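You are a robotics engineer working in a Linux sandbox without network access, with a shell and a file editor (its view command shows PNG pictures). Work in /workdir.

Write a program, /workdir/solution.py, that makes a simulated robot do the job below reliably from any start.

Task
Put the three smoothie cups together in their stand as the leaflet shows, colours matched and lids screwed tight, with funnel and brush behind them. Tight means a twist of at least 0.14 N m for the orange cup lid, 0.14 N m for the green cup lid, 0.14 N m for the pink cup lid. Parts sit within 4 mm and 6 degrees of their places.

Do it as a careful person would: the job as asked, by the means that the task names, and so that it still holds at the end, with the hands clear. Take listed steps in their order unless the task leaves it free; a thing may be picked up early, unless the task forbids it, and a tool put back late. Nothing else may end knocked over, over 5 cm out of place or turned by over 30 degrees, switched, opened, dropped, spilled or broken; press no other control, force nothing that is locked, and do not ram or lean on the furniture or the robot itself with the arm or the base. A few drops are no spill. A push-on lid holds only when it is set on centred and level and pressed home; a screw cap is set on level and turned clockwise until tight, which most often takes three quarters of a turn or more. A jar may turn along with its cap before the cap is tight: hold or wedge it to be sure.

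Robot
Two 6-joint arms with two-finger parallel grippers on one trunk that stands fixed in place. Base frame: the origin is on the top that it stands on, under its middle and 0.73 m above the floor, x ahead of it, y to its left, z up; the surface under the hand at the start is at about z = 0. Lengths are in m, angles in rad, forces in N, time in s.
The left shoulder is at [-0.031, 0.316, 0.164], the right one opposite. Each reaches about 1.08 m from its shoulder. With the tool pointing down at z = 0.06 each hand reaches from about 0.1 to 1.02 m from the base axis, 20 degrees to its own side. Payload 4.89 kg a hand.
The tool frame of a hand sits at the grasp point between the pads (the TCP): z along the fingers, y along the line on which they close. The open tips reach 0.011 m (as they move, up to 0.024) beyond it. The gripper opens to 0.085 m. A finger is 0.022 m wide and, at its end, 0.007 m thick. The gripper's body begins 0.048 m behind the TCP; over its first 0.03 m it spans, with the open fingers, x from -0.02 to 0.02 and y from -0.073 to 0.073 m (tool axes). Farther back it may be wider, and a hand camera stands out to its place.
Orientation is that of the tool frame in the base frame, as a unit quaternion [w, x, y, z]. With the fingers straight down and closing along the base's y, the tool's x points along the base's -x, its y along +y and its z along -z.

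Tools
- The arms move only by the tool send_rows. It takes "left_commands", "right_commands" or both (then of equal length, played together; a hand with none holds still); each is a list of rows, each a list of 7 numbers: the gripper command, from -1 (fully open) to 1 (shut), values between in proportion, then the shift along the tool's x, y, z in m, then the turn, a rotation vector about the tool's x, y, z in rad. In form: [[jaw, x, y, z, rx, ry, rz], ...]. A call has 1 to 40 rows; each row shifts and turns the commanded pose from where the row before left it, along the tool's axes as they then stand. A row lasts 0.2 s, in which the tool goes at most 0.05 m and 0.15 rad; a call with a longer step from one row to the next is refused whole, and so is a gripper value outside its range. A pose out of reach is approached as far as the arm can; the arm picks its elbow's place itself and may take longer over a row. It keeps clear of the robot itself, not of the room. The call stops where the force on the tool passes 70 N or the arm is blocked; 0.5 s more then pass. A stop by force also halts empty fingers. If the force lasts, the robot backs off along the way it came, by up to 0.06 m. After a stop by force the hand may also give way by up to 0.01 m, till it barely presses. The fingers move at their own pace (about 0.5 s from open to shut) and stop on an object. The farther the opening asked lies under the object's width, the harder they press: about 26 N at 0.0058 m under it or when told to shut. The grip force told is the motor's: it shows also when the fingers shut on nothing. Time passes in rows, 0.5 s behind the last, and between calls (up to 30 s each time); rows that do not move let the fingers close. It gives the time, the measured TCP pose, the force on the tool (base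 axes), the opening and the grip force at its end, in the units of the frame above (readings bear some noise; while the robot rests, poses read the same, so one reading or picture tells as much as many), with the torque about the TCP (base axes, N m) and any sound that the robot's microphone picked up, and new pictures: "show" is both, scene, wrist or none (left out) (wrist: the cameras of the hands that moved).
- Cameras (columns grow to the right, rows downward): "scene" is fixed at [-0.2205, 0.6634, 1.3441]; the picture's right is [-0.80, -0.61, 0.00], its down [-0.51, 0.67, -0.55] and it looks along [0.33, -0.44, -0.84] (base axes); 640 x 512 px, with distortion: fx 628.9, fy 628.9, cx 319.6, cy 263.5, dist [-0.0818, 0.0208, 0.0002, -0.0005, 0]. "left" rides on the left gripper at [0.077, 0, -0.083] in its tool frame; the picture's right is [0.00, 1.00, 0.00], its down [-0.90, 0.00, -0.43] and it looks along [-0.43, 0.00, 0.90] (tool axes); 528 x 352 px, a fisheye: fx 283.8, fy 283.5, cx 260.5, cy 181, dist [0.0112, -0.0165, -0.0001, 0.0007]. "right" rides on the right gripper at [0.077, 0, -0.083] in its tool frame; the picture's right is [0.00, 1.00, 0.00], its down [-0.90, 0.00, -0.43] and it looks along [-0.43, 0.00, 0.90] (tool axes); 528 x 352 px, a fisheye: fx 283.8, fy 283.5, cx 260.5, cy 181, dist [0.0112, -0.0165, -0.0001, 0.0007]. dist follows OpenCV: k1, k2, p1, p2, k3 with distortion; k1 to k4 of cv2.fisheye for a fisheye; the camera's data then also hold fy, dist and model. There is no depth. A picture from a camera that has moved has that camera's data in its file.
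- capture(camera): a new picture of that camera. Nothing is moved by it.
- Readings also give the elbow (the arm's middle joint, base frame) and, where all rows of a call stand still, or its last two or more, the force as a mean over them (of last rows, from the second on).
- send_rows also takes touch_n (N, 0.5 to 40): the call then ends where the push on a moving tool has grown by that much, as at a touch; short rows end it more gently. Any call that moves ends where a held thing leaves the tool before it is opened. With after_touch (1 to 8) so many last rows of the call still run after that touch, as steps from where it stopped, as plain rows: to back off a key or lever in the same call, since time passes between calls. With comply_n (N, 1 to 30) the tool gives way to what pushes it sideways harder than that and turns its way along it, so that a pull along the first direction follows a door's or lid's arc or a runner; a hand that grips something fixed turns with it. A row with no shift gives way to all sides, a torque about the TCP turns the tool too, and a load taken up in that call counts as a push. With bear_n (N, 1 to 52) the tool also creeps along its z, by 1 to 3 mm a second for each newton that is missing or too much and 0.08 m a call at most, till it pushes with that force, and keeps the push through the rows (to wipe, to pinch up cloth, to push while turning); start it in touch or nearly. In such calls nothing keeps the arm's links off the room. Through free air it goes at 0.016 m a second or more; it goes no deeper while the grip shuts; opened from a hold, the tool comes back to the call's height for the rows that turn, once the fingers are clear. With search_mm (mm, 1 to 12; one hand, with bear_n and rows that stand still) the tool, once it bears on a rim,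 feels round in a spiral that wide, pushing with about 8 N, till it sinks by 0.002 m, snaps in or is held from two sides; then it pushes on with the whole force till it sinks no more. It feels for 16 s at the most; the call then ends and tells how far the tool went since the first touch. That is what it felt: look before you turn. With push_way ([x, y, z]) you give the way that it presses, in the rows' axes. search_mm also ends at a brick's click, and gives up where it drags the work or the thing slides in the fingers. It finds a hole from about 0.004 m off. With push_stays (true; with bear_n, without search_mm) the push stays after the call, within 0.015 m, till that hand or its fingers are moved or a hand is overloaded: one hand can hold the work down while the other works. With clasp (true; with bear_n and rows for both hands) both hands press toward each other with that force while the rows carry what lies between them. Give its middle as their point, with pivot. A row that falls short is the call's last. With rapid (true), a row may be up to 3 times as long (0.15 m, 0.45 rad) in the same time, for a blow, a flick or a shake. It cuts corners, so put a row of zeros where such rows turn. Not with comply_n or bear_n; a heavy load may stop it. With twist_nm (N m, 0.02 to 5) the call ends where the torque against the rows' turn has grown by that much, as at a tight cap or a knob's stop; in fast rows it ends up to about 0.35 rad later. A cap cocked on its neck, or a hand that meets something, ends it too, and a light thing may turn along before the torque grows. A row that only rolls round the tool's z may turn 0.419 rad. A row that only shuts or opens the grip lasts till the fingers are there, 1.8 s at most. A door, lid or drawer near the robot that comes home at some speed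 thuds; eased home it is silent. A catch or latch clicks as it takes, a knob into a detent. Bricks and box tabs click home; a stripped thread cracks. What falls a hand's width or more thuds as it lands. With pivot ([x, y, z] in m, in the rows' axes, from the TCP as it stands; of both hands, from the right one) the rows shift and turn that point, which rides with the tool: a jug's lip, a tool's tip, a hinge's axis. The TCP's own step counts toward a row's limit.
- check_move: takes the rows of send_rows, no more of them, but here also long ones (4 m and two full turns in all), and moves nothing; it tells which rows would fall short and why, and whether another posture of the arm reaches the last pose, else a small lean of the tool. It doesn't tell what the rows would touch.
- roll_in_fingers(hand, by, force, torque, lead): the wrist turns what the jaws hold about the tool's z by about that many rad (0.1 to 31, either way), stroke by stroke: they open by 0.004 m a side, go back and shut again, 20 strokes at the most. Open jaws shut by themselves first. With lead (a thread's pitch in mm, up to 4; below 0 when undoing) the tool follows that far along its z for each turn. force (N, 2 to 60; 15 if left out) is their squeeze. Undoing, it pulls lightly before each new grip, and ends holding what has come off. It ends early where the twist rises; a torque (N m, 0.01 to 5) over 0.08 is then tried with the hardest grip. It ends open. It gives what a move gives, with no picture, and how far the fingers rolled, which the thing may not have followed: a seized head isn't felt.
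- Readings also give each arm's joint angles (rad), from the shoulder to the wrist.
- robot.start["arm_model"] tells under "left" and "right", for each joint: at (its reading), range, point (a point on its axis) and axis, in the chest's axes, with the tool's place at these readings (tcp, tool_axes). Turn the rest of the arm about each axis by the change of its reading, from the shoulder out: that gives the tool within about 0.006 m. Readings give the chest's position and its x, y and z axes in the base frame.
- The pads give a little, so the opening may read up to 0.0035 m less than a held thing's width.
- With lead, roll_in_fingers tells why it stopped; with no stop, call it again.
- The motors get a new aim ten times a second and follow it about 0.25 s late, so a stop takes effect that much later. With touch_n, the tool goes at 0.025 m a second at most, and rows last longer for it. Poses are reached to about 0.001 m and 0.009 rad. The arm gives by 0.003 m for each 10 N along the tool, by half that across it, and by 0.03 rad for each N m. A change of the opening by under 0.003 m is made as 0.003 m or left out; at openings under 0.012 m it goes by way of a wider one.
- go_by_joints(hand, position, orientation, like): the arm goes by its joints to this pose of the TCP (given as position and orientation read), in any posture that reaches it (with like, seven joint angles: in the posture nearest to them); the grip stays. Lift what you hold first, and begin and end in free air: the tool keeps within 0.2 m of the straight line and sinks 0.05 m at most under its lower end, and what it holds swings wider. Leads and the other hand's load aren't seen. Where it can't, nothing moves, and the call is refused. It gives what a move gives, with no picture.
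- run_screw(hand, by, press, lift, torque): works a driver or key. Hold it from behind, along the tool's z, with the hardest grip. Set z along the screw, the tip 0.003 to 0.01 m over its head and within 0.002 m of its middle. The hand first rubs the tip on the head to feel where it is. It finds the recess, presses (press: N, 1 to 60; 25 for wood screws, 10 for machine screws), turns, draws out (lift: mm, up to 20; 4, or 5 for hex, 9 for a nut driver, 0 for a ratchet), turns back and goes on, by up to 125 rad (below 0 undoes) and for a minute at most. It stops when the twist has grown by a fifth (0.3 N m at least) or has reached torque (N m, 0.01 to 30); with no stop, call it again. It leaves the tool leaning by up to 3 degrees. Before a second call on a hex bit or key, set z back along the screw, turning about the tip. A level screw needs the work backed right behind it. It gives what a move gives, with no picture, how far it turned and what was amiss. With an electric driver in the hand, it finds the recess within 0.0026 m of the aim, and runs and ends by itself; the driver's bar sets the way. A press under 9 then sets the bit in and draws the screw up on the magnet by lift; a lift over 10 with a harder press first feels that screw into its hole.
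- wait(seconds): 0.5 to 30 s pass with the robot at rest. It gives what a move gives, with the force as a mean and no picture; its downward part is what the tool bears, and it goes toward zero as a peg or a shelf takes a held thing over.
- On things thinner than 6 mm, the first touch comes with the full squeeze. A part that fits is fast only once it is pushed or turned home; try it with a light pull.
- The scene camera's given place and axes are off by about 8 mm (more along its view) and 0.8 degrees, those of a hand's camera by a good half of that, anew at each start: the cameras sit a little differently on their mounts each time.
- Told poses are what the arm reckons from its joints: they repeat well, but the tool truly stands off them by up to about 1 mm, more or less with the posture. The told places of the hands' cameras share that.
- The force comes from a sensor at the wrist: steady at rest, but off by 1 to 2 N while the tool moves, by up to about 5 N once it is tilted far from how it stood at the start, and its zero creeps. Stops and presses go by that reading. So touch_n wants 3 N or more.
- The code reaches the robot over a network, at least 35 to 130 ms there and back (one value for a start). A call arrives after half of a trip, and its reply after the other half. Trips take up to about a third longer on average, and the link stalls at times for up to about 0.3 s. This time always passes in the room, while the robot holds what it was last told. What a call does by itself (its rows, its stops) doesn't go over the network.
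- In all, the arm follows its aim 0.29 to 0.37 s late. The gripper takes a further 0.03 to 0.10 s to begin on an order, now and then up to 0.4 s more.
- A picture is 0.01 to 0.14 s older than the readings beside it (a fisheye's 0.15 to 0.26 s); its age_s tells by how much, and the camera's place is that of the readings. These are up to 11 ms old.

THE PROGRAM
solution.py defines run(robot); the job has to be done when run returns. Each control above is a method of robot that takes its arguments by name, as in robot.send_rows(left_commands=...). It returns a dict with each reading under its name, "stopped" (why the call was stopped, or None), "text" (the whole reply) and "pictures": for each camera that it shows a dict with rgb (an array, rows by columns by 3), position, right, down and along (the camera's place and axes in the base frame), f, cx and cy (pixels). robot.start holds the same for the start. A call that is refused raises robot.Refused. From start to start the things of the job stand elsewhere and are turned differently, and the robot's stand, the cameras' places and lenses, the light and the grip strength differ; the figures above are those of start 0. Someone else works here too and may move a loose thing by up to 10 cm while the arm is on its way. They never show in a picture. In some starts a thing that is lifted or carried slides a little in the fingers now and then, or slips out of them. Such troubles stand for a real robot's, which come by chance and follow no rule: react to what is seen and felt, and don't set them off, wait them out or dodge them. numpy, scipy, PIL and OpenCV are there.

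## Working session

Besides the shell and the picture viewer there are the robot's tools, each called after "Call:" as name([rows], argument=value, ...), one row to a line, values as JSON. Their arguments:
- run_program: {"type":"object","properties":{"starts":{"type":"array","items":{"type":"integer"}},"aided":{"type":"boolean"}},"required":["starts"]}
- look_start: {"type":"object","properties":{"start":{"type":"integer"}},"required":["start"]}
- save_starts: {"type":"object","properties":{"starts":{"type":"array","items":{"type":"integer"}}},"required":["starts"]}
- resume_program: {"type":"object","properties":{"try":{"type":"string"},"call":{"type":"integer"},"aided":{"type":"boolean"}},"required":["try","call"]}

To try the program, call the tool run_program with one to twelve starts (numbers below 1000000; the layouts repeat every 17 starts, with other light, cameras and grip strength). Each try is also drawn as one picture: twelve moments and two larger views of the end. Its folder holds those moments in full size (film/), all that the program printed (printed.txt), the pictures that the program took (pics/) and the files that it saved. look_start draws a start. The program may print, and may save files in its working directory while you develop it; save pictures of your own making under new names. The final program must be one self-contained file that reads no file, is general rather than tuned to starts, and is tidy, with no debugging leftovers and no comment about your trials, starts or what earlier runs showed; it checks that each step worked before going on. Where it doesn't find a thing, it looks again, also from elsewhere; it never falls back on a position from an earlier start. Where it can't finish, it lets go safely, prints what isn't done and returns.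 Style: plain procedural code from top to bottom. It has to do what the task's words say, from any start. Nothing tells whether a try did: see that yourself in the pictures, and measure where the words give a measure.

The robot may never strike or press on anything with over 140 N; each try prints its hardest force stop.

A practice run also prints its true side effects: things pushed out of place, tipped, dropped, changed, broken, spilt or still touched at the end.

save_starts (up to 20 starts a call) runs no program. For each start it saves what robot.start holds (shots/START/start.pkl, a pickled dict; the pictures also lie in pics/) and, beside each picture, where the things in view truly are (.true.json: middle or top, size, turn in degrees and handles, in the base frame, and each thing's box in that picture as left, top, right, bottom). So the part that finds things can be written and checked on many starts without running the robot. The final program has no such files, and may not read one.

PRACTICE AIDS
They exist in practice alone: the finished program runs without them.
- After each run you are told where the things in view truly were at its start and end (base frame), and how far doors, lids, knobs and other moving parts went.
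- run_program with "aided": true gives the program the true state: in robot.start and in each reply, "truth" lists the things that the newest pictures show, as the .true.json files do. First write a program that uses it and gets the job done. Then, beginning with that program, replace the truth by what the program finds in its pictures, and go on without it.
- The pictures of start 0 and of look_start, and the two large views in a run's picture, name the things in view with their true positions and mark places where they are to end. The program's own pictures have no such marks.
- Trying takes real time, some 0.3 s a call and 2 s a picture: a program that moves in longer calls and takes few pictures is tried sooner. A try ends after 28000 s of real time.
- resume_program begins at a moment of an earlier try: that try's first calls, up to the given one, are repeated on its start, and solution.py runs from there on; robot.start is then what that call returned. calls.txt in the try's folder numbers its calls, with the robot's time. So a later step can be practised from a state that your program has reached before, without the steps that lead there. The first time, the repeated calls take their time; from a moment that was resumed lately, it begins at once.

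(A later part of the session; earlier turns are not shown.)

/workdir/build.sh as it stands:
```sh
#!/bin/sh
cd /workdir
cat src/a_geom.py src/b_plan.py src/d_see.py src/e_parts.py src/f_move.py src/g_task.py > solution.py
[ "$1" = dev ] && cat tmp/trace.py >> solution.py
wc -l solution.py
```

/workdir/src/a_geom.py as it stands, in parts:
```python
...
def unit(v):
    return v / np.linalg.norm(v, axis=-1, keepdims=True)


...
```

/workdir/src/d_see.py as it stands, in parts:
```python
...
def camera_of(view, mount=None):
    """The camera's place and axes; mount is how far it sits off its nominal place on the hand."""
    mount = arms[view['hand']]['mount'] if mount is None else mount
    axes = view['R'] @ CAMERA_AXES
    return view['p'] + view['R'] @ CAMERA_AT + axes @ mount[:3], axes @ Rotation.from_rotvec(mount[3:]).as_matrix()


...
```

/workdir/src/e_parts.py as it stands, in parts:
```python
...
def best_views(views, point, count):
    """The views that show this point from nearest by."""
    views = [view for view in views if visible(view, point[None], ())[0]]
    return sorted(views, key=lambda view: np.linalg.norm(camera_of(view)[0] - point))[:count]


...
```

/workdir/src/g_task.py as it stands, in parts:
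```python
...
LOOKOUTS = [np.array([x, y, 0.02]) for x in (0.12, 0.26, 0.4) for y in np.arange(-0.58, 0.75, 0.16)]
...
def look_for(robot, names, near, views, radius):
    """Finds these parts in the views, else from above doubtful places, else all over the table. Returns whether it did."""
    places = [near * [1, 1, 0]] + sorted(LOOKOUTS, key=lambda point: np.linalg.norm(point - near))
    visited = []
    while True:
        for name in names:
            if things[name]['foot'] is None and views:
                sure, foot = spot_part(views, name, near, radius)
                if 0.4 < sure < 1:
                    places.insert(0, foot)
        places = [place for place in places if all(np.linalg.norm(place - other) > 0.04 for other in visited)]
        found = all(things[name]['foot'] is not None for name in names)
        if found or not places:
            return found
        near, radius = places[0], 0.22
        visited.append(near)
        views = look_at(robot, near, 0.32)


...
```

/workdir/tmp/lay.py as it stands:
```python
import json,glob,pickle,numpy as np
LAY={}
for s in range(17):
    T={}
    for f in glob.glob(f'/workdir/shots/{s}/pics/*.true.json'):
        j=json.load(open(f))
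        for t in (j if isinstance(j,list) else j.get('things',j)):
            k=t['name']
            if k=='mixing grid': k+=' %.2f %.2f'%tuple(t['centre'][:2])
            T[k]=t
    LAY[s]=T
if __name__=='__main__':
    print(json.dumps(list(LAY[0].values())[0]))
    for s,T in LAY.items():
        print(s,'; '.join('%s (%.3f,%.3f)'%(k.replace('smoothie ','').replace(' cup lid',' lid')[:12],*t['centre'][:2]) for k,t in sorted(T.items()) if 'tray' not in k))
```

```bash
cd /workdir && export OMP_NUM_THREADS=1 && python - <<'E'
g=open('src/g_task.py').read()
g=g.replace('''    places = [near * [1, 1, 0]] + sorted(LOOKOUTS, key=lambda point: np.linalg.norm(point - near))
''','''
    def covered(point):
        return any(unit(camera_of(view)[0] - point)[2] > 0.9 for view in best_views(views, point, len(views)))

    places = [near * [1, 1, 0]] + sorted(LOOKOUTS, key=lambda point: 0.4 * covered(point) + np.linalg.norm(point - near))
''')
open('src/g_task.py','w').write(g)
E
(python tmp/fake.py 9 & python tmp/fake.py 11; wait) ; ./build.sh dev
```

```text
11 9s survey views 18 OK t 565 calls 385 views 95  
9 11s survey views 16 OK t 580 calls 381 views 93  
1517 solution.py
```

Call:
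run_program(starts=[19,27,30,31,32,33,34,44,48,53,60,62], aided=true)

```text
start 19: the program ran to its end; ended at 703 s after 421 calls; force stops 0; side effects: none; picture: runs/020_start19/film.png
truly, at the start (base frame, m): smoothie cup stand middle [0.247, -0.002, 0.026], turned -93.0 degrees; orange smoothie cup middle [0.39, 0.294, 0.063], turned 87.0 degrees; mixing grid middle [0.305, 0.425, 0.021], turned -90.0 degrees; orange smoothie straw middle [0.225, -0.233, 0.091], turned -92.0 degrees; green smoothie cup middle [0.413, 0.196, 0.063], turned -79.0 degrees; mixing grid middle [0.089, 0.254, 0.016], turned 61.0 degrees; green smoothie straw middle [0.221, -0.373, 0.091], turned -92.0 degrees; pink smoothie cup middle [0.405, 0.415, 0.063], turned -90.0 degrees; mixing grid middle [0.305, 0.295, 0.021], turned -90.0 degrees; pink smoothie straw middle [0.223, -0.303, 0.091], turned -92.0 degrees; filling funnel middle [0.25, 0.215, 0.032], turned -90.0 degrees; straw brush middle [0.219, -0.443, 0.082], turned -92.0 degrees; orange cup lid middle [0.338, -0.458, 0.024], turned -150.0 degrees; green cup lid middle [0.33, -0.237, 0.024], turned -92.0 degrees; pink cup lid middle [0.377, -0.343, 0.024], turned -92.0 degrees; smoothie cup leaflet middle [0.584, 0.001, 0.133], turned -90.0 degrees
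truly, at the end (base frame, m): smoothie cup stand middle [0.247, -0.002, 0.026], turned -93.0 degrees; orange smoothie cup middle [0.236, 0.09, 0.073], turned 41.0 degrees; mixing grid middle [0.236, 0.091, 0.123], turned -165.0 degrees; orange smoothie straw middle [0.237, 0.09, 0.107], turned -47.0 degrees; green smoothie cup middle [0.231, 0.0, 0.073], turned -106.0 degrees; mixing grid middle [0.227, -0.09, 0.123], turned -107.0 degrees; green smoothie straw middle [0.231, 0.001, 0.107], turned -62.0 degrees; pink smoothie cup middle [0.226, -0.09, 0.073], turned -135.0 degrees; mixing grid middle [0.232, 0.0, 0.123], turned -134.0 degrees; pink smoothie straw middle [0.226, -0.089, 0.107], turned -77.0 degrees; filling funnel middle [0.302, 0.04, 0.042], turned -105.0 degrees; straw brush middle [0.298, -0.049, 0.092], turned -47.0 degrees; orange cup lid middle [0.236, 0.09, 0.137], turned 149.0 degrees; green cup lid middle [0.231, 0.0, 0.137], turned -165.0 degrees; pink cup lid middle [0.226, -0.09, 0.137], turned -120.0 degrees; juicing machine fittings tray middle [0.568, -0.318, 0.745], turned 90.0 degrees
All parts are in place and the lids are tight.
t 703 calls 421 views 96

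start 27: the program ran to its end; ended at 725 s after 429 calls; force stops 0; side effects: none; picture: runs/020_start27/film.png
truly, at the start (base frame, m): smoothie cup stand middle [0.335, 0.066, 0.026], turned 3.0 degrees; orange smoothie cup middle [0.411, 0.415, 0.063], turned -91.0 degrees; mixing grid middle [0.313, 0.527, 0.021], turned -91.0 degrees; orange smoothie straw middle [0.22, -0.124, 0.091], turned -95.0 degrees; green smoothie cup middle [0.409, 0.315, 0.063], turned -91.0 degrees; mixing grid middle [0.092, 0.315, 0.016], turned 179.0 degrees; green smoothie straw middle [0.207, -0.264, 0.091], turned -95.0 degrees; pink smoothie cup middle [0.413, 0.515, 0.063], turned -91.0 degrees; mixing grid middle [0.31, 0.397, 0.021], turned -91.0 degrees; pink smoothie straw middle [0.213, -0.194, 0.091], turned -95.0 degrees; filling funnel middle [0.254, 0.318, 0.032], turned -91.0 degrees; straw brush middle [0.2, -0.333, 0.082], turned -95.0 degrees; orange cup lid middle [0.305, -0.343, 0.024], turned -95.0 degrees; green cup lid middle [0.324, -0.134, 0.024], turned -95.0 degrees; pink cup lid middle [0.364, -0.243, 0.024], turned -95.0 degrees; smoothie cup parts tray middle [0.336, 0.417, 0.005], turned -91.0 degrees
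truly, at the end (base frame, m): smoothie cup stand middle [0.336, 0.066, 0.026], turned 3.0 degrees; orange smoothie cup middle [0.247, 0.045, 0.073], turned -149.0 degrees; orange smoothie straw middle [0.247, 0.046, 0.107], turned -80.0 degrees; green smoothie cup middle [0.337, 0.049, 0.073], turned -117.0 degrees; green smoothie straw middle [0.338, 0.049, 0.107], turned -65.0 degrees; pink smoothie cup middle [0.427, 0.054, 0.073], turned -149.0 degrees; pink smoothie straw middle [0.427, 0.054, 0.107], turned -81.0 degrees; filling funnel middle [0.288, 0.117, 0.042], turned -75.0 degrees; straw brush middle [0.377, 0.121, 0.092], turned -51.0 degrees; orange cup lid middle [0.247, 0.045, 0.137], turned -107.0 degrees; green cup lid middle [0.337, 0.049, 0.137], turned -166.0 degrees; pink cup lid middle [0.427, 0.054, 0.137], turned -153.0 degrees; smoothie cup leaflet middle [0.593, 0.18, 0.133], turned -90.0 degrees; juicing machine parts tray middle [0.568, 0.418, 0.745], turned 90.0 degrees; smoothie cup parts tray middle [0.336, 0.417, 0.005], turned -91.0 degrees; juicing machine fittings tray middle [0.568, -0.218, 0.745], turned 90.0 degrees
All parts are in place and the lids are tight.
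t 725 calls 429 views 97 miss#185:39 | again:third grid:True | take@move_part third grid

start 30: the program ran to its end; ended at 721 s after 438 calls; force stops 0; side effects: none; picture: runs/020_start30/film.png
truly, at the start (base frame, m): smoothie cup stand middle [0.338, 0.083, 0.026], turned -80.0 degrees; orange smoothie cup middle [0.413, 0.438, 0.063], turned -88.0 degrees; mixing grid middle [0.31, 0.545, 0.021], turned -88.0 degrees; orange smoothie straw middle [0.226, -0.138, 0.091], turned -94.0 degrees; green smoothie cup middle [0.416, 0.338, 0.063], turned -88.0 degrees; mixing grid middle [0.148, 0.266, 0.016], turned 122.0 degrees; green smoothie straw middle [0.216, -0.278, 0.091], turned -94.0 degrees; pink smoothie cup middle [0.411, 0.538, 0.063], turned -88.0 degrees; mixing grid middle [0.314, 0.416, 0.021], turned -88.0 degrees; pink smoothie straw middle [0.221, -0.208, 0.091], turned -94.0 degrees; filling funnel middle [0.261, 0.334, 0.032], turned -88.0 degrees; straw brush middle [0.211, -0.348, 0.082], turned -94.0 degrees; orange cup lid middle [0.316, -0.355, 0.024], turned -94.0 degrees; green cup lid middle [0.331, -0.146, 0.024], turned -94.0 degrees; pink cup lid middle [0.373, -0.254, 0.024], turned -94.0 degrees; smoothie cup leaflet middle [0.604, 0.073, 0.133], turned -90.0 degrees
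truly, at the end (base frame, m): smoothie cup stand middle [0.338, 0.083, 0.026], turned -80.0 degrees; orange smoothie cup middle [0.307, 0.17, 0.073], turned -148.0 degrees; orange smoothie straw middle [0.308, 0.17, 0.107], turned -64.0 degrees; green smoothie cup middle [0.322, 0.081, 0.073], turned 162.0 degrees; green smoothie straw middle [0.322, 0.08, 0.107], turned -49.0 degrees; pink smoothie cup middle [0.337, -0.008, 0.073], turned -147.0 degrees; pink smoothie straw middle [0.337, -0.008, 0.107], turned -80.0 degrees; filling funnel middle [0.382, 0.136, 0.042], turned -88.0 degrees; straw brush middle [0.397, 0.048, 0.092], turned -55.0 degrees; orange cup lid middle [0.307, 0.17, 0.137], turned -104.0 degrees; green cup lid middle [0.322, 0.081, 0.137], turned -171.0 degrees; pink cup lid middle [0.337, -0.008, 0.137], turned -137.0 degrees; smoothie cup leaflet middle [0.604, 0.073, 0.133], turned -90.0 degrees; juicing machine parts tray middle [0.568, 0.418, 0.745], turned 90.0 degrees; smoothie cup parts tray middle [0.338, 0.436, 0.005], turned -88.0 degrees; juicing machine fittings tray middle [0.568, -0.218, 0.745], turned 90.0 degrees
All parts are in place and the lids are tight.
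t 721 calls 438 views 99 STOP#112:stopped in row 8 (left hand):  | travel@view_seat green cup | view_seat@put_in_seat green cup | put_in_seat@move_part green cup | again:green cup:True | slid:cup:[0, 0, -3]

start 31: the program ran to its end; ended at 969 s after 587 calls; force stops 0; side effects: none; picture: runs/020_start31/film.png
truly, at the start (base frame, m): smoothie cup stand middle [0.25, 0.188, 0.026], turned -88.0 degrees; orange smoothie cup middle [0.407, 0.504, 0.063], turned 71.0 degrees; mixing grid middle [0.305, 0.625, 0.021], turned -90.0 degrees; orange smoothie straw middle [0.229, -0.039, 0.091], turned -88.0 degrees; green smoothie cup middle [0.405, 0.415, 0.063], turned -90.0 degrees; mixing grid middle [0.105, 0.602, 0.016], turned -54.0 degrees; green smoothie straw middle [0.233, -0.179, 0.091], turned -88.0 degrees; pink smoothie cup middle [0.405, 0.615, 0.063], turned -90.0 degrees; mixing grid middle [0.305, 0.495, 0.021], turned -90.0 degrees; pink smoothie straw middle [0.231, -0.109, 0.091], turned -88.0 degrees; filling funnel middle [0.25, 0.415, 0.032], turned -90.0 degrees; straw brush middle [0.235, -0.249, 0.082], turned -88.0 degrees; orange cup lid middle [0.34, -0.246, 0.024], turned -88.0 degrees; green cup lid middle [0.334, -0.036, 0.024], turned -88.0 degrees; pink cup lid middle [0.387, -0.139, 0.024], turned -88.0 degrees; smoothie cup parts tray middle [0.33, 0.515, 0.005], turned -90.0 degrees
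truly, at the end (base frame, m): smoothie cup stand middle [0.251, 0.188, 0.026], turned -88.0 degrees; orange smoothie cup middle [0.231, 0.278, 0.073], turned -4.0 degrees; orange smoothie straw middle [0.232, 0.277, 0.107], turned -73.0 degrees; green smoothie cup middle [0.234, 0.189, 0.073], turned -176.0 degrees; green smoothie straw middle [0.234, 0.188, 0.107], turned -58.0 degrees; pink smoothie cup middle [0.237, 0.098, 0.073], turned -161.0 degrees; pink smoothie straw middle [0.237, 0.099, 0.107], turned -73.0 degrees; filling funnel middle [0.302, 0.235, 0.042], turned -90.0 degrees; straw brush middle [0.305, 0.144, 0.092], turned -164.0 degrees; orange cup lid middle [0.231, 0.278, 0.137], turned -134.0 degrees; green cup lid middle [0.234, 0.189, 0.137], turned -160.0 degrees; pink cup lid middle [0.237, 0.098, 0.137], turned -144.0 degrees; smoothie cup leaflet middle [0.595, 0.221, 0.133], turned -88.0 degrees; juicing machine parts tray middle [0.568, 0.518, 0.745], turned 90.0 degrees; juicing bowl middle [0.494, 0.453, 0.788], turned 90.0 degrees; smoothie cup parts tray middle [0.33, 0.515, 0.005], turned -90.0 degrees
All parts are in place and the lids are tight.
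t 969 calls 587 views 145 again:brush:True | take@move_part brush

start 32: the program ran to its end; ended at 730 s after 445 calls; force stops 0; side effects: none; picture: runs/020_start32/film.png
truly, at the start (base frame, m): smoothie cup stand middle [0.279, 0.189, 0.026], turned -94.0 degrees; orange smoothie cup middle [0.408, 0.505, 0.063], turned 108.0 degrees; mixing grid middle [0.322, 0.59, 0.021], turned -91.0 degrees; orange smoothie straw middle [0.23, -0.027, 0.091], turned -93.0 degrees; green smoothie cup middle [0.403, 0.387, 0.063], turned -4.0 degrees; mixing grid middle [0.151, 0.517, 0.016], turned -5.0 degrees; green smoothie straw middle [0.224, -0.167, 0.091], turned -93.0 degrees; pink smoothie cup middle [0.405, 0.615, 0.063], turned -90.0 degrees; mixing grid middle [0.305, 0.495, 0.021], turned -90.0 degrees; pink smoothie straw middle [0.227, -0.097, 0.091], turned -93.0 degrees; filling funnel middle [0.25, 0.415, 0.032], turned -90.0 degrees; straw brush middle [0.221, -0.237, 0.082], turned -93.0 degrees; orange cup lid middle [0.326, -0.241, 0.024], turned -93.0 degrees; green cup lid middle [0.335, -0.032, 0.024], turned -93.0 degrees; pink cup lid middle [0.38, -0.139, 0.024], turned -93.0 degrees; smoothie cup parts tray middle [0.33, 0.515, 0.005], turned -90.0 degrees
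truly, at the end (base frame, m): smoothie cup stand middle [0.279, 0.19, 0.026], turned -94.0 degrees; orange smoothie cup middle [0.269, 0.282, 0.073], turned 31.0 degrees; orange smoothie straw middle [0.269, 0.283, 0.107], turned -77.0 degrees; green smoothie cup middle [0.263, 0.192, 0.073], turned -63.0 degrees; green smoothie straw middle [0.262, 0.192, 0.107], turned -63.0 degrees; pink smoothie cup middle [0.257, 0.103, 0.073], turned -162.0 degrees; pink smoothie straw middle [0.257, 0.102, 0.107], turned -78.0 degrees; filling funnel middle [0.334, 0.231, 0.042], turned -90.0 degrees; straw brush middle [0.329, 0.142, 0.092], turned -33.0 degrees; orange cup lid middle [0.269, 0.282, 0.137], turned -131.0 degrees; green cup lid middle [0.263, 0.192, 0.137], turned -166.0 degrees; pink cup lid middle [0.257, 0.103, 0.137], turned -147.0 degrees; smoothie cup leaflet middle [0.604, 0.259, 0.133], turned -88.0 degrees; juicing machine parts tray middle [0.568, 0.518, 0.745], turned 90.0 degrees; smoothie cup parts tray middle [0.331, 0.516, 0.005], turned -90.0 degrees; juicing bowl middle [0.494, 0.453, 0.788], turned 90.0 degrees
All parts are in place and the lids are tight.
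t 730 calls 445 views 99 STOP#213:stopped in row 6 (right hand): | travel@view_seat orange lid | view_seat@put_in_seat orange lid | put_in_seat@move_part orange lid | again:orange lid:True

start 33: the program ran to its end; ended at 736 s after 437 calls; force stops 0; side effects: none; picture: runs/020_start33/film.png
truly, at the start (base frame, m): smoothie cup stand middle [0.225, 0.11, 0.026], turned -96.0 degrees; orange smoothie cup middle [0.362, 0.438, 0.063], turned -91.0 degrees; mixing grid middle [0.275, 0.502, 0.021], turned 86.0 degrees; orange smoothie straw middle [0.19, -0.116, 0.091], turned -94.0 degrees; green smoothie cup middle [0.361, 0.338, 0.063], turned -91.0 degrees; mixing grid middle [0.198, 0.485, 0.021], turned -91.0 degrees; green smoothie straw middle [0.179, -0.256, 0.091], turned -94.0 degrees; pink smoothie cup middle [0.364, 0.538, 0.063], turned -91.0 degrees; mixing grid middle [0.259, 0.403, 0.021], turned -179.0 degrees; pink smoothie straw middle [0.185, -0.186, 0.091], turned -94.0 degrees; filling funnel middle [0.233, 0.322, 0.032], turned 118.0 degrees; straw brush middle [0.174, -0.325, 0.082], turned -94.0 degrees; orange cup lid middle [0.279, -0.333, 0.024], turned -94.0 degrees; green cup lid middle [0.295, -0.124, 0.024], turned -94.0 degrees; pink cup lid middle [0.336, -0.233, 0.024], turned -94.0 degrees; smoothie cup parts tray middle [0.287, 0.439, 0.005], turned -91.0 degrees
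truly, at the end (base frame, m): smoothie cup stand middle [0.225, 0.11, 0.026], turned -96.0 degrees; orange smoothie cup middle [0.219, 0.203, 0.073], turned -162.0 degrees; orange smoothie straw middle [0.219, 0.202, 0.107], turned -77.0 degrees; green smoothie cup middle [0.21, 0.112, 0.073], turned -164.0 degrees; green smoothie straw middle [0.21, 0.111, 0.107], turned -19.0 degrees; pink smoothie cup middle [0.2, 0.023, 0.073], turned -162.0 degrees; pink smoothie straw middle [0.199, 0.023, 0.107], turned -64.0 degrees; filling funnel middle [0.283, 0.149, 0.042], turned -47.0 degrees; straw brush middle [0.273, 0.06, 0.092], turned -64.0 degrees; orange cup lid middle [0.219, 0.203, 0.137], turned -123.0 degrees; green cup lid middle [0.21, 0.112, 0.137], turned -152.0 degrees; pink cup lid middle [0.2, 0.023, 0.137], turned -132.0 degrees; smoothie cup leaflet middle [0.555, 0.14, 0.133], turned -87.0 degrees; smoothie cup parts tray middle [0.287, 0.439, 0.005], turned -91.0 degrees
All parts are in place and the lids are tight.
t 736 calls 437 views 98 view_seat@put_in_seat brush | STOP#167:stopped in row 4 (left hand):  | travel@view_seat second grid | view_seat@put_in_seat second grid | put_in_seat@move_part second grid | again:second grid:True | take@move_part second grid | miss#432:4

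start 34: the program ran to its end; ended at 723 s after 422 calls; force stops 0; side effects: none; picture: runs/020_start34/film.png
truly, at the start (base frame, m): smoothie cup stand middle [0.284, 0.099, 0.026], turned -87.0 degrees; orange smoothie cup middle [0.411, 0.416, 0.063], turned -90.0 degrees; mixing grid middle [0.31, 0.526, 0.021], turned -90.0 degrees; orange smoothie straw middle [0.225, -0.131, 0.091], turned -96.0 degrees; green smoothie cup middle [0.411, 0.316, 0.063], turned -90.0 degrees; mixing grid middle [0.146, 0.299, 0.016], turned 156.0 degrees; green smoothie straw middle [0.211, -0.27, 0.091], turned -96.0 degrees; pink smoothie cup middle [0.41, 0.516, 0.063], turned -90.0 degrees; mixing grid middle [0.324, 0.411, 0.021], turned 60.0 degrees; pink smoothie straw middle [0.218, -0.201, 0.091], turned -96.0 degrees; filling funnel middle [0.256, 0.315, 0.032], turned -90.0 degrees; straw brush middle [0.204, -0.34, 0.082], turned -96.0 degrees; orange cup lid middle [0.308, -0.351, 0.024], turned -96.0 degrees; green cup lid middle [0.33, -0.142, 0.024], turned -96.0 degrees; pink cup lid middle [0.369, -0.251, 0.024], turned -96.0 degrees; smoothie cup leaflet middle [0.599, 0.078, 0.133], turned -88.0 degrees
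truly, at the end (base frame, m): smoothie cup stand middle [0.285, 0.1, 0.026], turned -87.0 degrees; orange smoothie cup middle [0.263, 0.19, 0.073], turned -147.0 degrees; orange smoothie straw middle [0.263, 0.19, 0.107], turned -66.0 degrees; green smoothie cup middle [0.268, 0.1, 0.073], turned -162.0 degrees; green smoothie straw middle [0.268, 0.1, 0.107], turned -37.0 degrees; pink smoothie cup middle [0.274, 0.009, 0.073], turned -147.0 degrees; pink smoothie straw middle [0.274, 0.01, 0.107], turned -81.0 degrees; filling funnel middle [0.334, 0.148, 0.042], turned -89.0 degrees; straw brush middle [0.34, 0.058, 0.092], turned -51.0 degrees; orange cup lid middle [0.263, 0.19, 0.137], turned -109.0 degrees; green cup lid middle [0.268, 0.1, 0.137], turned -153.0 degrees; pink cup lid middle [0.274, 0.009, 0.137], turned -138.0 degrees; smoothie cup leaflet middle [0.599, 0.078, 0.133], turned -88.0 degrees; juicing machine parts tray middle [0.568, 0.418, 0.745], turned 90.0 degrees; smoothie cup parts tray middle [0.336, 0.416, 0.005], turned -90.0 degrees; juicing machine fittings tray middle [0.568, -0.218, 0.745], turned 90.0 degrees
All parts are in place and the lids are tight.
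t 723 calls 422 views 95

start 44: the program ran to its end; ended at 512 s after 293 calls; force stops 0; side effects: none; picture: runs/020_start44/film.png
truly, at the start (base frame, m): smoothie cup stand middle [0.335, 0.066, 0.026], turned 3.0 degrees; orange smoothie cup middle [0.411, 0.415, 0.063], turned -91.0 degrees; mixing grid middle [0.313, 0.527, 0.021], turned -91.0 degrees; orange smoothie straw middle [0.22, -0.124, 0.091], turned -95.0 degrees; green smoothie cup middle [0.409, 0.315, 0.063], turned -91.0 degrees; mixing grid middle [0.092, 0.315, 0.016], turned 179.0 degrees; green smoothie straw middle [0.207, -0.264, 0.091], turned -95.0 degrees; pink smoothie cup middle [0.413, 0.515, 0.063], turned -91.0 degrees; mixing grid middle [0.31, 0.397, 0.021], turned -91.0 degrees; pink smoothie straw middle [0.213, -0.194, 0.091], turned -95.0 degrees; filling funnel middle [0.254, 0.318, 0.032], turned -91.0 degrees; straw brush middle [0.2, -0.333, 0.082], turned -95.0 degrees; orange cup lid middle [0.305, -0.343, 0.024], turned -95.0 degrees; green cup lid middle [0.324, -0.134, 0.024], turned -95.0 degrees; pink cup lid middle [0.364, -0.243, 0.024], turned -95.0 degrees; smoothie cup parts tray middle [0.336, 0.417, 0.005], turned -91.0 degrees
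truly, at the end (base frame, m): smoothie cup stand middle [0.335, 0.066, 0.026], turned 3.0 degrees; orange smoothie cup middle [0.246, 0.045, 0.073], turned -151.0 degrees; mixing grid middle [0.336, 0.049, 0.123], turned -164.0 degrees; orange smoothie straw middle [0.22, -0.124, 0.091], turned -95.0 degrees; green smoothie cup middle [0.336, 0.049, 0.073], turned -122.0 degrees; mixing grid middle [0.092, 0.315, 0.016], turned 179.0 degrees; green smoothie straw middle [0.207, -0.264, 0.091], turned -95.0 degrees; pink smoothie cup middle [0.425, 0.052, 0.073], turned -153.0 degrees; mixing grid middle [0.246, 0.045, 0.123], turned -166.0 degrees; pink smoothie straw middle [0.213, -0.194, 0.091], turned -95.0 degrees; filling funnel middle [0.287, 0.117, 0.042], turned -56.0 degrees; straw brush middle [0.378, 0.121, 0.092], turned -51.0 degrees; orange cup lid middle [0.305, -0.343, 0.024], turned -95.0 degrees; green cup lid middle [0.324, -0.134, 0.024], turned -95.0 degrees; pink cup lid middle [0.364, -0.243, 0.024], turned -95.0 degrees; smoothie cup leaflet middle [0.593, 0.18, 0.133], turned -90.0 degrees
Not done: orange lid not in place, green lid not in place, pink lid not in place, orange straw not in place, green straw not in place, pink straw not in place, third grid not in place, orange lid not tight, green lid not tight, pink lid not tight
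t 512 calls 293 views 68 STOP#47:stopped in row 4 (left hand):  | travel@view_seat funnel | view_seat@put_in_seat funnel | put_in_seat@move_part funnel | again:funnel:True | view_seat@put_in_seat brush | STOP#179:stopped in row 4 (left hand):  | travel@view_seat second grid | view_seat@put_in_seat second grid | put_in_seat@move_part second grid | again:second grid:True | STOP#192:stopped in row 11 (left hand): | miss#218:5 | miss#222:44 | again:third grid:True | take@move_part third grid | withdraw@move_part third grid | miss#234:43 | miss#246:44 | miss#258:44 | miss#270:44 | miss#282:44 | move_part@

start 48: the program ran to its end; ended at 762 s after 477 calls; force stops 0; side effects: none; picture: runs/020_start48/film.png
truly, at the start (base frame, m): smoothie cup stand middle [0.25, 0.188, 0.026], turned -88.0 degrees; orange smoothie cup middle [0.407, 0.504, 0.063], turned 71.0 degrees; mixing grid middle [0.305, 0.625, 0.021], turned -90.0 degrees; orange smoothie straw middle [0.229, -0.039, 0.091], turned -88.0 degrees; green smoothie cup middle [0.405, 0.415, 0.063], turned -90.0 degrees; mixing grid middle [0.105, 0.602, 0.016], turned -54.0 degrees; green smoothie straw middle [0.233, -0.179, 0.091], turned -88.0 degrees; pink smoothie cup middle [0.405, 0.615, 0.063], turned -90.0 degrees; mixing grid middle [0.305, 0.495, 0.021], turned -90.0 degrees; pink smoothie straw middle [0.231, -0.109, 0.091], turned -88.0 degrees; filling funnel middle [0.25, 0.415, 0.032], turned -90.0 degrees; straw brush middle [0.235, -0.249, 0.082], turned -88.0 degrees; orange cup lid middle [0.34, -0.246, 0.024], turned -88.0 degrees; green cup lid middle [0.334, -0.036, 0.024], turned -88.0 degrees; pink cup lid middle [0.387, -0.139, 0.024], turned -88.0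 degrees; smoothie cup parts tray middle [0.33, 0.515, 0.005], turned -90.0 degrees
truly, at the end (base frame, m): smoothie cup stand middle [0.251, 0.188, 0.026], turned -88.0 degrees; orange smoothie cup middle [0.231, 0.279, 0.073], turned 89.0 degrees; orange smoothie straw middle [0.232, 0.279, 0.107], turned -73.0 degrees; green smoothie cup middle [0.234, 0.189, 0.073], turned -177.0 degrees; green smoothie straw middle [0.235, 0.188, 0.107], turned -58.0 degrees; pink smoothie cup middle [0.238, 0.099, 0.073], turned -157.0 degrees; pink smoothie straw middle [0.238, 0.099, 0.107], turned -73.0 degrees; filling funnel middle [0.302, 0.236, 0.042], turned -91.0 degrees; straw brush middle [0.305, 0.145, 0.092], turned -15.0 degrees; orange cup lid middle [0.231, 0.279, 0.137], turned -128.0 degrees; green cup lid middle [0.234, 0.189, 0.137], turned -163.0 degrees; pink cup lid middle [0.238, 0.099, 0.137], turned -146.0 degrees; smoothie cup leaflet middle [0.595, 0.221, 0.133], turned -88.0 degrees; smoothie cup parts tray middle [0.33, 0.515, 0.005], turned -90.0 degrees
All parts are in place and the lids are tight.
t 762 calls 477 views 107 slid:grid:[1, 0, -2] | STOP#302:stopped in row 1 (right hand): | travel@view_seat green lid | view_seat@put_in_seat green lid | put_in_seat@move_part green lid | again:green lid:True

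start 53: the program ran to its end; ended at 402 s after 240 calls; force stops 0; side effects: cups straw pink is still touched; picture: runs/020_start53/film.png
truly, at the start (base frame, m): smoothie cup stand middle [0.247, -0.002, 0.026], turned -93.0 degrees; orange smoothie cup middle [0.39, 0.294, 0.063], turned 87.0 degrees; mixing grid middle [0.305, 0.425, 0.021], turned -90.0 degrees; orange smoothie straw middle [0.225, -0.233, 0.091], turned -92.0 degrees; green smoothie cup middle [0.413, 0.196, 0.063], turned -79.0 degrees; mixing grid middle [0.089, 0.254, 0.016], turned 61.0 degrees; green smoothie straw middle [0.221, -0.373, 0.091], turned -92.0 degrees; pink smoothie cup middle [0.405, 0.415, 0.063], turned -90.0 degrees; mixing grid middle [0.305, 0.295, 0.021], turned -90.0 degrees; pink smoothie straw middle [0.223, -0.303, 0.091], turned -92.0 degrees; filling funnel middle [0.25, 0.215, 0.032], turned -90.0 degrees; straw brush middle [0.219, -0.443, 0.082], turned -92.0 degrees; orange cup lid middle [0.338, -0.458, 0.024], turned -150.0 degrees; green cup lid middle [0.33, -0.237, 0.024], turned -92.0 degrees; pink cup lid middle [0.377, -0.343, 0.024], turned -92.0 degrees; smoothie cup leaflet middle [0.584, 0.001, 0.133], turned -90.0 degrees
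truly, at the end (base frame, m): smoothie cup stand middle [0.247, -0.002, 0.026], turned -93.0 degrees; orange smoothie cup middle [0.394, 0.211, 0.036], turned 135.0 degrees; mixing grid middle [0.305, 0.425, 0.021], turned -90.0 degrees; orange smoothie straw middle [0.225, -0.234, 0.091], turned -92.0 degrees; green smoothie cup middle [0.23, -0.001, 0.073], turned -108.0 degrees; mixing grid middle [0.089, 0.254, 0.016], turned 61.0 degrees; green smoothie straw middle [0.221, -0.374, 0.091], turned -92.0 degrees; pink smoothie cup middle [0.225, -0.091, 0.073], turned 167.0 degrees; mixing grid middle [0.305, 0.295, 0.021], turned -90.0 degrees; pink smoothie straw middle [0.223, -0.304, 0.091], turned -92.0 degrees; filling funnel middle [0.302, 0.04, 0.042], turned -108.0 degrees; straw brush middle [0.297, -0.049, 0.092], turned -47.0 degrees; orange cup lid middle [0.338, -0.458, 0.024], turned -150.0 degrees; green cup lid middle [0.33, -0.237, 0.024], turned -92.0 degrees; pink cup lid middle [0.377, -0.343, 0.024], turned -92.0 degrees; juicing machine parts tray middle [0.568, 0.318, 0.745], turned 90.0 degrees
Not done: orange lid not in place, green lid not in place, pink lid not in place, orange straw not in place, green straw not in place, pink straw not in place, orange cup not in place, first grid not in place, second grid not in place, third grid not in place, orange lid not tight, green lid not tight, pink lid not tight
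t 402 calls 240 views 70 again:brush:True | take@move_part brush | again:pink cup:True | take@move_part pink cup | STOP#140:stopped in row 11 (left hand): | travel@view_seat orange cup | view_seat@put_in_seat orange cup | put_in_seat@move_part orange cup | again:orange cup:False | move_part@

start 60: the program ran to its end; ended at 725 s after 427 calls; force stops 0; side effects: none; picture: runs/020_start60/film.png
truly, at the start (base frame, m): smoothie cup stand middle [0.263, 0.134, 0.026], turned -87.0 degrees; orange smoothie cup middle [0.355, 0.465, 0.063], turned -90.0 degrees; mixing grid middle [0.262, 0.548, 0.021], turned 16.0 degrees; orange smoothie straw middle [0.172, -0.097, 0.091], turned -86.0 degrees; green smoothie cup middle [0.355, 0.365, 0.063], turned -90.0 degrees; mixing grid middle [0.1, 0.541, 0.016], turned -89.0 degrees; green smoothie straw middle [0.182, -0.236, 0.091], turned -86.0 degrees; pink smoothie cup middle [0.355, 0.565, 0.063], turned -90.0 degrees; mixing grid middle [0.255, 0.445, 0.021], turned -90.0 degrees; pink smoothie straw middle [0.177, -0.166, 0.091], turned -86.0 degrees; filling funnel middle [0.223, 0.353, 0.032], turned -172.0 degrees; straw brush middle [0.186, -0.306, 0.082], turned -86.0 degrees; orange cup lid middle [0.291, -0.299, 0.024], turned -86.0 degrees; green cup lid middle [0.284, -0.078, 0.024], turned 87.0 degrees; pink cup lid middle [0.334, -0.191, 0.024], turned -86.0 degrees; smoothie cup fittings tray middle [0.274, -0.195, 0.025], turned -86.0 degrees
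truly, at the end (base frame, m): smoothie cup stand middle [0.263, 0.134, 0.026], turned -87.0 degrees; orange smoothie cup middle [0.241, 0.224, 0.073], turned -165.0 degrees; orange smoothie straw middle [0.242, 0.223, 0.107], turned -71.0 degrees; green smoothie cup middle [0.247, 0.134, 0.073], turned -164.0 degrees; green smoothie straw middle [0.246, 0.134, 0.107], turned -41.0 degrees; pink smoothie cup middle [0.252, 0.044, 0.073], turned -162.0 degrees; pink smoothie straw middle [0.251, 0.044, 0.107], turned -73.0 degrees; filling funnel middle [0.314, 0.182, 0.042], turned -142.0 degrees; straw brush middle [0.319, 0.092, 0.092], turned -57.0 degrees; orange cup lid middle [0.241, 0.224, 0.137], turned -112.0 degrees; green cup lid middle [0.247, 0.134, 0.137], turned 14.0 degrees; pink cup lid middle [0.252, 0.044, 0.137], turned -143.0 degrees; smoothie cup leaflet middle [0.545, 0.156, 0.133], turned -90.0 degrees; smoothie cup parts tray middle [0.28, 0.465, 0.005], turned -90.0 degrees
All parts are in place and the lids are tight.
t 725 calls 427 views 96 slid:cup:[0, 0, -4]

start 62: the program ran to its end; ended at 682 s after 434 calls; force stops 0; side effects: none; picture: runs/020_start62/film.png
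truly, at the start (base frame, m): smoothie cup stand middle [0.302, 0.204, 0.026], turned -91.0 degrees; orange smoothie cup middle [0.405, 0.515, 0.063], turned -90.0 degrees; mixing grid middle [0.305, 0.625, 0.021], turned -90.0 degrees; orange smoothie straw middle [0.221, -0.015, 0.091], turned -94.0 degrees; green smoothie cup middle [0.421, 0.416, 0.063], turned -3.0 degrees; mixing grid middle [0.145, 0.584, 0.016], turned -8.0 degrees; green smoothie straw middle [0.211, -0.154, 0.091], turned -94.0 degrees; pink smoothie cup middle [0.392, 0.621, 0.063], turned 94.0 degrees; mixing grid middle [0.305, 0.495, 0.021], turned -90.0 degrees; pink smoothie straw middle [0.216, -0.084, 0.091], turned -94.0 degrees; filling funnel middle [0.289, 0.402, 0.032], turned 165.0 degrees; orange cup lid middle [0.311, -0.231, 0.024], turned -94.0 degrees; green cup lid middle [0.326, -0.022, 0.024], turned -94.0 degrees; pink cup lid middle [0.385, -0.134, 0.024], turned -138.0 degrees; smoothie cup leaflet middle [0.606, 0.205, 0.133], turned -90.0 degrees; smoothie cup parts tray middle [0.33, 0.515, 0.005], turned -90.0 degrees
truly, at the end (base frame, m): smoothie cup stand middle [0.302, 0.204, 0.026], turned -91.0 degrees; orange smoothie cup middle [0.288, 0.295, 0.073], turned -72.0 degrees; orange smoothie straw middle [0.288, 0.295, 0.107], turned -78.0 degrees; green smoothie cup middle [0.286, 0.206, 0.073], turned -91.0 degrees; green smoothie straw middle [0.285, 0.206, 0.107], turned -64.0 degrees; pink smoothie cup middle [0.285, 0.115, 0.073], turned 21.0 degrees; pink smoothie straw middle [0.284, 0.115, 0.107], turned -78.0 degrees; filling funnel middle [0.356, 0.248, 0.042], turned 90.0 degrees; straw brush middle [0.354, 0.158, 0.092], turned -34.0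 degrees; orange cup lid middle [0.288, 0.295, 0.137], turned -135.0 degrees; green cup lid middle [0.286, 0.206, 0.137], turned -166.0 degrees; pink cup lid middle [0.285, 0.115, 0.137], turned 164.0 degrees; smoothie cup leaflet middle [0.606, 0.205, 0.133], turned -90.0 degrees; juicing machine parts tray middle [0.568, 0.518, 0.745], turned 90.0 degrees; juicing bowl middle [0.494, 0.453, 0.788], turned 90.0 degrees; smoothie cup parts tray middle [0.33, 0.515, 0.005], turned -90.0 degrees
All parts are in place and the lids are tight.
t 682 calls 434 views 97
```

```bash
cd /workdir && for r in 019_start29 020_start30 020_start32 020_start33 020_start44 020_start48 020_start53; do echo == $r; grep -B5 "held thing left" runs/$r/trace.txt | grep "#\|put_in" | cut -c1-135; done; echo; grep -B3 -A12 "#222 " runs/020_start44/trace.txt | cut -c1-200; grep -n -i "222\b" runs/020_start44/calls.txt | head -3 | cut -c1-600
```

```text
== 019_start29
    #220 t388 r x2  at [0.3305, -0.2619, 0.0769] err [0.1, 0.2, 0.4] F [0.7, 0.4, -0.3] gap 0.0439  
  put_in_seat orange lid right 1.047
        #221 t389 r x27  at [0.3462, -0.2602, 0.1984] err [19.6, -493.0, -58.1] F [-0.3, 0.0, 0.2] gap 0.0000 stopped in row 5 (right h
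== 020_start30
    #111 t207 l x2  at [0.4158, 0.3383, 0.1444] err [-0.3, 0.1, -0.8] F [-1.4, -0.2, -1.0] gap 0.0651  
  put_in_seat green cup left 5.760
        #112 t210 l x13  at [0.3857, 0.2601, 0.2935] err [85.1, 104.4, -31.7] F [0.6, -0.6, -0.5] gap 0.0000 stopped in row 8 (left han
== 020_start32
    #212 t363 r x2  at [0.3249, -0.2418, 0.077] err [-0.4, -0.1, 0.1] F [-1.0, -0.4, -1.4] gap 0.0429  
  put_in_seat orange lid right 1.047
        #213 t365 r x26  at [0.3303, -0.2409, 0.248] err [2.3, -486.2, -8.9] F [-0.9, 1.1, -0.3] gap 0.0000 stopped in row 6 (right han
== 020_start33
    #166 t301 l x2  at [0.2764, 0.5021, 0.0752] err [0.1, -0.1, 0.2] F [-0.2, -0.2, -1.2] gap 0.0218  
  put_in_seat second grid left 5.498
        #167 t302 l x20  at [0.2871, 0.5156, 0.1649] err [28.5, 355.3, -90.1] F [-0.7, -0.3, -0.7] gap 0.0000 stopped in row 4 (left ha
== 020_start44
    #46 t108 l x2  at [0.2553, 0.3172, 0.0939] err [-0.2, -0.2, 0.1] F [0.3, 0.1, -1.3] gap 0.0577  
  put_in_seat funnel left 6.021
        #47 t109 l x10  at [0.2662, 0.3179, 0.1866] err [16.4, 134.4, -87.2] F [-0.2, -0.2, -0.3] gap 0.0000 stopped in row 4 (left han
    #178 t298 l x2  at [0.3129, 0.5271, 0.074] err [0.0, -0.3, 0.6] F [0.6, -0.4, 0.0] gap 0.0213  
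  put_in_seat second grid left 5.760
        #179 t300 l x22  at [0.3235, 0.5416, 0.1706] err [7.7, 417.5, -82.8] F [0.2, -0.2, 0.0] gap 0.0000 stopped in row 4 (left hand)
    #191 t311 l x2  at [0.3174, 0.5346, 0.0735] err [-0.2, 0.0, -0.1] F [0.2, -0.2, -0.1] gap 0.0213  
  put_in_seat second grid left 5.760
        #192 t314 l x22  at [0.3739, 0.4294, 0.2686] err [58.5, 305.0, 15.0] F [0.1, 0.2, 0.4] gap 0.0000 stopped in row 11 (left hand)
== 020_start48
    #301 t491 r x2  at [0.3327, -0.0348, 0.0773] err [-0.1, 0.2, 0.3] F [0.4, 0.3, -0.8] gap 0.0404  
  put_in_seat green lid right 1.047
        #302 t492 r x13  at [0.3343, -0.0334, 0.0834] err [40.7, -186.6, -173.6] F [-0.3, -0.3, 0.5] gap 0.0000 stopped in row 1 (right
== 020_start53
    #139 t246 l x2  at [0.389, 0.295, 0.1441] err [-0.5, 0.1, -0.9] F [-0.6, 0.1, -1.4] gap 0.0653  
  put_in_seat orange cup left 5.498
        #140 t249 l x11  at [0.2373, 0.167, 0.3238] err [2.4, 0.4, -1.2] F [-0.4, 0.6, 0.0] gap 0.0047 stopped in row 11 (left hand): t

    VIEW 55
    find_part (view55) third grid [0.0906 0.3159 0.0000] 0.012 -> (0.580,[0.0916 0.3162 0.0000])  0.1s
    #221 t362 r x1  at [0.0912, 0.3092, 0.0883] err [-0.4, 0.7, -0.3] F [-0.6, -0.8, 0.9] gap 0.0848  
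    #222 t363 r x4  at [0.0911, 0.3088, 0.0843] err [-0.5, 0.3, 43.7] F [-0.2, 0.1, 1.5] gap 0.0848  
    #223 t364 r x2  at [0.0911, 0.3089, 0.0842] err [0.0, 0.1, -0.1] F [-0.5, 0.0, 1.6] gap 0.0848  
    #224 t365 r x2  at [0.0911, 0.3089, 0.1327] err [0.0, 0.1, 0.4] F [-0.3, -0.3, 1.0] gap 0.0848  
    #225 t366 r x2  at [0.0911, 0.3089, 0.1322] err [0.0, 0.1, -0.1] F [0.0, -0.5, 1.1] gap 0.0848  
    VIEW 56
    find_again third grid [0.0916 0.3162 0.0000] view56
      look_for (third grid) [0.0916 0.3162 0.0000] (view56) 0.130
        find_part (view56) third grid [0.0916 0.3162 0.0000] 0.130 -> (0.619,[0.0913 0.3161 0.0000])  0.1s
      look_for  -> True  0.2s
    find_again  -> True  0.2s
  take  -> False  0.5s
  plan_transfer third grid [0.4254 0.0525 0.1070] 0.023 ((right,0.600,1.571,0.524)) -> (None,None)  0.8s
  withdraw 
222:222 363.3 s send_rows
```

```bash
cd /workdir && for r in 020_start31 020_start53; do echo == $r; sed -E 's/\(view0,view1[^)]*\)/(views)/' runs/$r/trace.txt | grep "find_part.*brush\|find_part.*pink cup" | cut -c1-140 | head -14; done; grep " r x" runs/020_start53/trace.txt | tail -22 | cut -c1-150
```

```text
== 020_start31
    find_part (views) pink cup [0.2503 0.1884 0.0000] 1 -> (0.095,[0.4062 0.6159 0.0050])  1.7s
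    find_part (views) brush [0.2503 0.1884 0.0000] 1 -> (0.362,[0.2339 -0.2488 0.0000])  1.6s
    find_part (view12) pink cup [0.2339 -0.2488 0.0000] 0.220 -> (0.059,[0.3541 -0.1474 0.0050])  0.5s
    find_part (view12) brush [0.2339 -0.2488 0.0000] 0.220 -> (0.273,[0.2340 -0.2511 0.0000])  0.4s
    find_part (view13) pink cup [0.4062 0.6159 0.0050] 0.220 -> (0.341,[0.4035 0.6157 0.0050])  0.2s
    find_part (view13) brush [0.4062 0.6159 0.0050] 0.220 -> (0.160,[0.3872 0.4582 0.0050])  0.3s
    find_part (view14) brush [0.4075 0.5081 0.0000] 0.220 -> (0.138,[0.4789 0.4301 0.0050])  0.4s
    find_part (view15) brush [0.2503 0.1884 0.0000] 0.220 -> (0.109,[0.4263 0.1267 0.0050])  0.4s
    find_part (view16) brush [0.1200 0.3800 0.0200] 0.220 -> (0.173,[0.0849 0.5085 0.0050])  0.4s
    find_part (view17) brush [0.0849 0.5085 0.0050] 0.220 -> (0.165,[0.0863 0.5656 0.0050])  0.4s
    find_part (view18) brush [0.0863 0.5656 0.0050] 0.220 -> (0.156,[0.0263 0.7765 0.0000])  0.4s
    find_part (view19) brush [0.1200 -0.1000 0.0200] 0.220 -> (0.210,[0.1906 -0.0643 0.0000])  0.3s
    find_part (view20) brush [0.1906 -0.0643 0.0000] 0.220 -> (0.187,[0.0664 -0.0517 0.0000])  0.4s
    find_part (view21) brush [0.0664 -0.0517 0.0000] 0.220 -> (0.195,[0.1667 -0.1309 0.0050])  0.4s
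== 020_start53
    find_part (views) pink cup [0.2472 -0.0019 0.0000] 1 -> (0.409,[0.4046 0.4157 0.0050])  1.6s
    find_part (views) brush [0.2472 -0.0019 0.0000] 1 -> (0.193,[0.0440 -0.5115 0.0000])  1.9s
    find_part (view12) brush [0.0440 -0.5115 0.0000] 0.220 -> (0.618,[0.2183 -0.4435 0.0050])  0.4s
    find_part (view18) brush [0.2184 -0.4434 0.0050] 0.012 -> (0.327,[0.2192 -0.4432 0.0050])  0.1s
        find_part (view18) brush [0.2184 -0.4434 0.0050] 0.130 -> (0.327,[0.2192 -0.4432 0.0050])  0.1s
        find_part (view19) brush [0.2192 -0.4432 0.0050] 0.220 -> (0.488,[0.2188 -0.4429 0.0050])  0.3s
    find_part (view20) brush [0.2188 -0.4429 0.0050] 0.012 -> (0.444,[0.2192 -0.4434 0.0050])  0.1s
    find_part (view25) pink cup [0.4046 0.4157 0.0050] 0.012 -> (0,None)  0.0s
        find_part (view25) pink cup [0.4046 0.4157 0.0050] 0.130 -> (0.393,[0.3636 0.3690 0.0050])  0.2s
    find_part (view26) pink cup [0.3636 0.3690 0.0050] 0.012 -> (0.462,[0.3638 0.3692 0.0050])  0.1s
        #170 t293 r x2  at [0.3837, -0.108, 0.2325] err [-0.3, 1.2, -1.3] F [-2.1, 0.2, 0.8] gap 0.0848  
          #181 t311 r x11  at [0.2425, -0.2648, 0.2338] err [0.4, -0.0, -0.0] F [-2.5, 0.9, 0.2] gap 0.0848  
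        #182 t312 r x2  at [0.2425, -0.2648, 0.2339] err [0.4, -0.0, 0.1] F [-2.0, 0.6, 0.2] gap 0.0848  
          #184 t315 r x9  at [0.104, -0.2694, 0.2336] err [0.0, -0.2, -0.2] F [-1.3, 0.5, 0.0] gap 0.0848  
        #185 t316 r x2  at [0.104, -0.2694, 0.2339] err [0.0, -0.2, 0.1] F [-1.4, 0.7, -0.1] gap 0.0848  
          #187 t320 r x13  at [0.3826, -0.2643, 0.2349] err [0.5, 0.5, 1.1] F [-1.9, -0.1, 0.4] gap 0.0848  
        #188 t321 r x2  at [0.3825, -0.2643, 0.2351] err [0.4, 0.5, 1.3] F [-1.7, 0.1, 0.6] gap 0.0848  
          #199 t338 r x11  at [0.294, -0.4294, 0.2322] err [0.2, -0.3, 0.4] F [-1.9, -0.2, 1.0] gap 0.0848  
        #200 t340 r x2  at [0.294, -0.4294, 0.2323] err [0.2, -0.3, 0.5] F [-2.4, -0.2, 1.0] gap 0.0848  
          #202 t342 r x4  at [0.2062, -0.4203, 0.2164] err [-0.1, -0.3, -0.1] F [-2.4, 1.5, 0.2] gap 0.0848  
        #203 t343 r x2  at [0.2066, -0.4204, 0.2164] err [0.3, -0.4, -0.1] F [-2.6, 1.4, -0.2] gap 0.0848  
          #205 t346 r x9  at [0.381, -0.4194, 0.2335] err [-0.5, 0.6, -0.3] F [-1.5, 0.4, -0.1] gap 0.0848  
        #206 t347 r x2  at [0.3809, -0.419, 0.2332] err [-0.1, 0.4, -0.3] F [-1.6, 0.1, 0.2] gap 0.0848  
          #223 t376 r x10  at [0.334, -0.5361, 0.2163] err [-0.7, 0.8, -0.2] F [-2.0, 1.4, 0.0] gap 0.0848  
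        #224 t377 r x2  at [0.3341, -0.5361, 0.2165] err [-0.6, 0.8, -0.0] F [-2.4, 1.3, -0.1] gap 0.0848  
          #226 t380 r x9  at [0.1808, -0.5193, 0.2161] err [-0.2, -0.3, -0.4] F [-2.2, 1.8, -0.9] gap 0.0848  
        #227 t381 r x2  at [0.181, -0.5192, 0.2164] err [-0.0, -0.2, -0.1] F [-2.4, 1.6, -0.7] gap 0.0848  
          #229 t385 r x11  at [0.4258, -0.5554, 0.2322] err [1.1, -0.1, 0.4] F [-2.3, 0.5, -0.7] gap 0.0848  
        #230 t386 r x2  at [0.4254, -0.5553, 0.2323] err [0.7, -0.0, 0.5] F [-2.6, 0.8, -0.4] gap 0.0848  
          #232 t388 r x4  at [0.3435, -0.5039, 0.2125] err [-0.5, 0.2, -1.3] F [-1.6, -0.7, 0.2] gap 0.0848  
        #233 t389 r x2  at [0.3437, -0.5042, 0.2128] err [-0.3, -0.1, -1.0] F [-1.6, -0.4, 0.3] gap 0.0848  
  #239 t402 r x8  at [0.5069, -0.5642, 0.353] err [0.5, -0.9, 0.1] F [-1.7, -0.4, 0.7] gap 0.0848  
```

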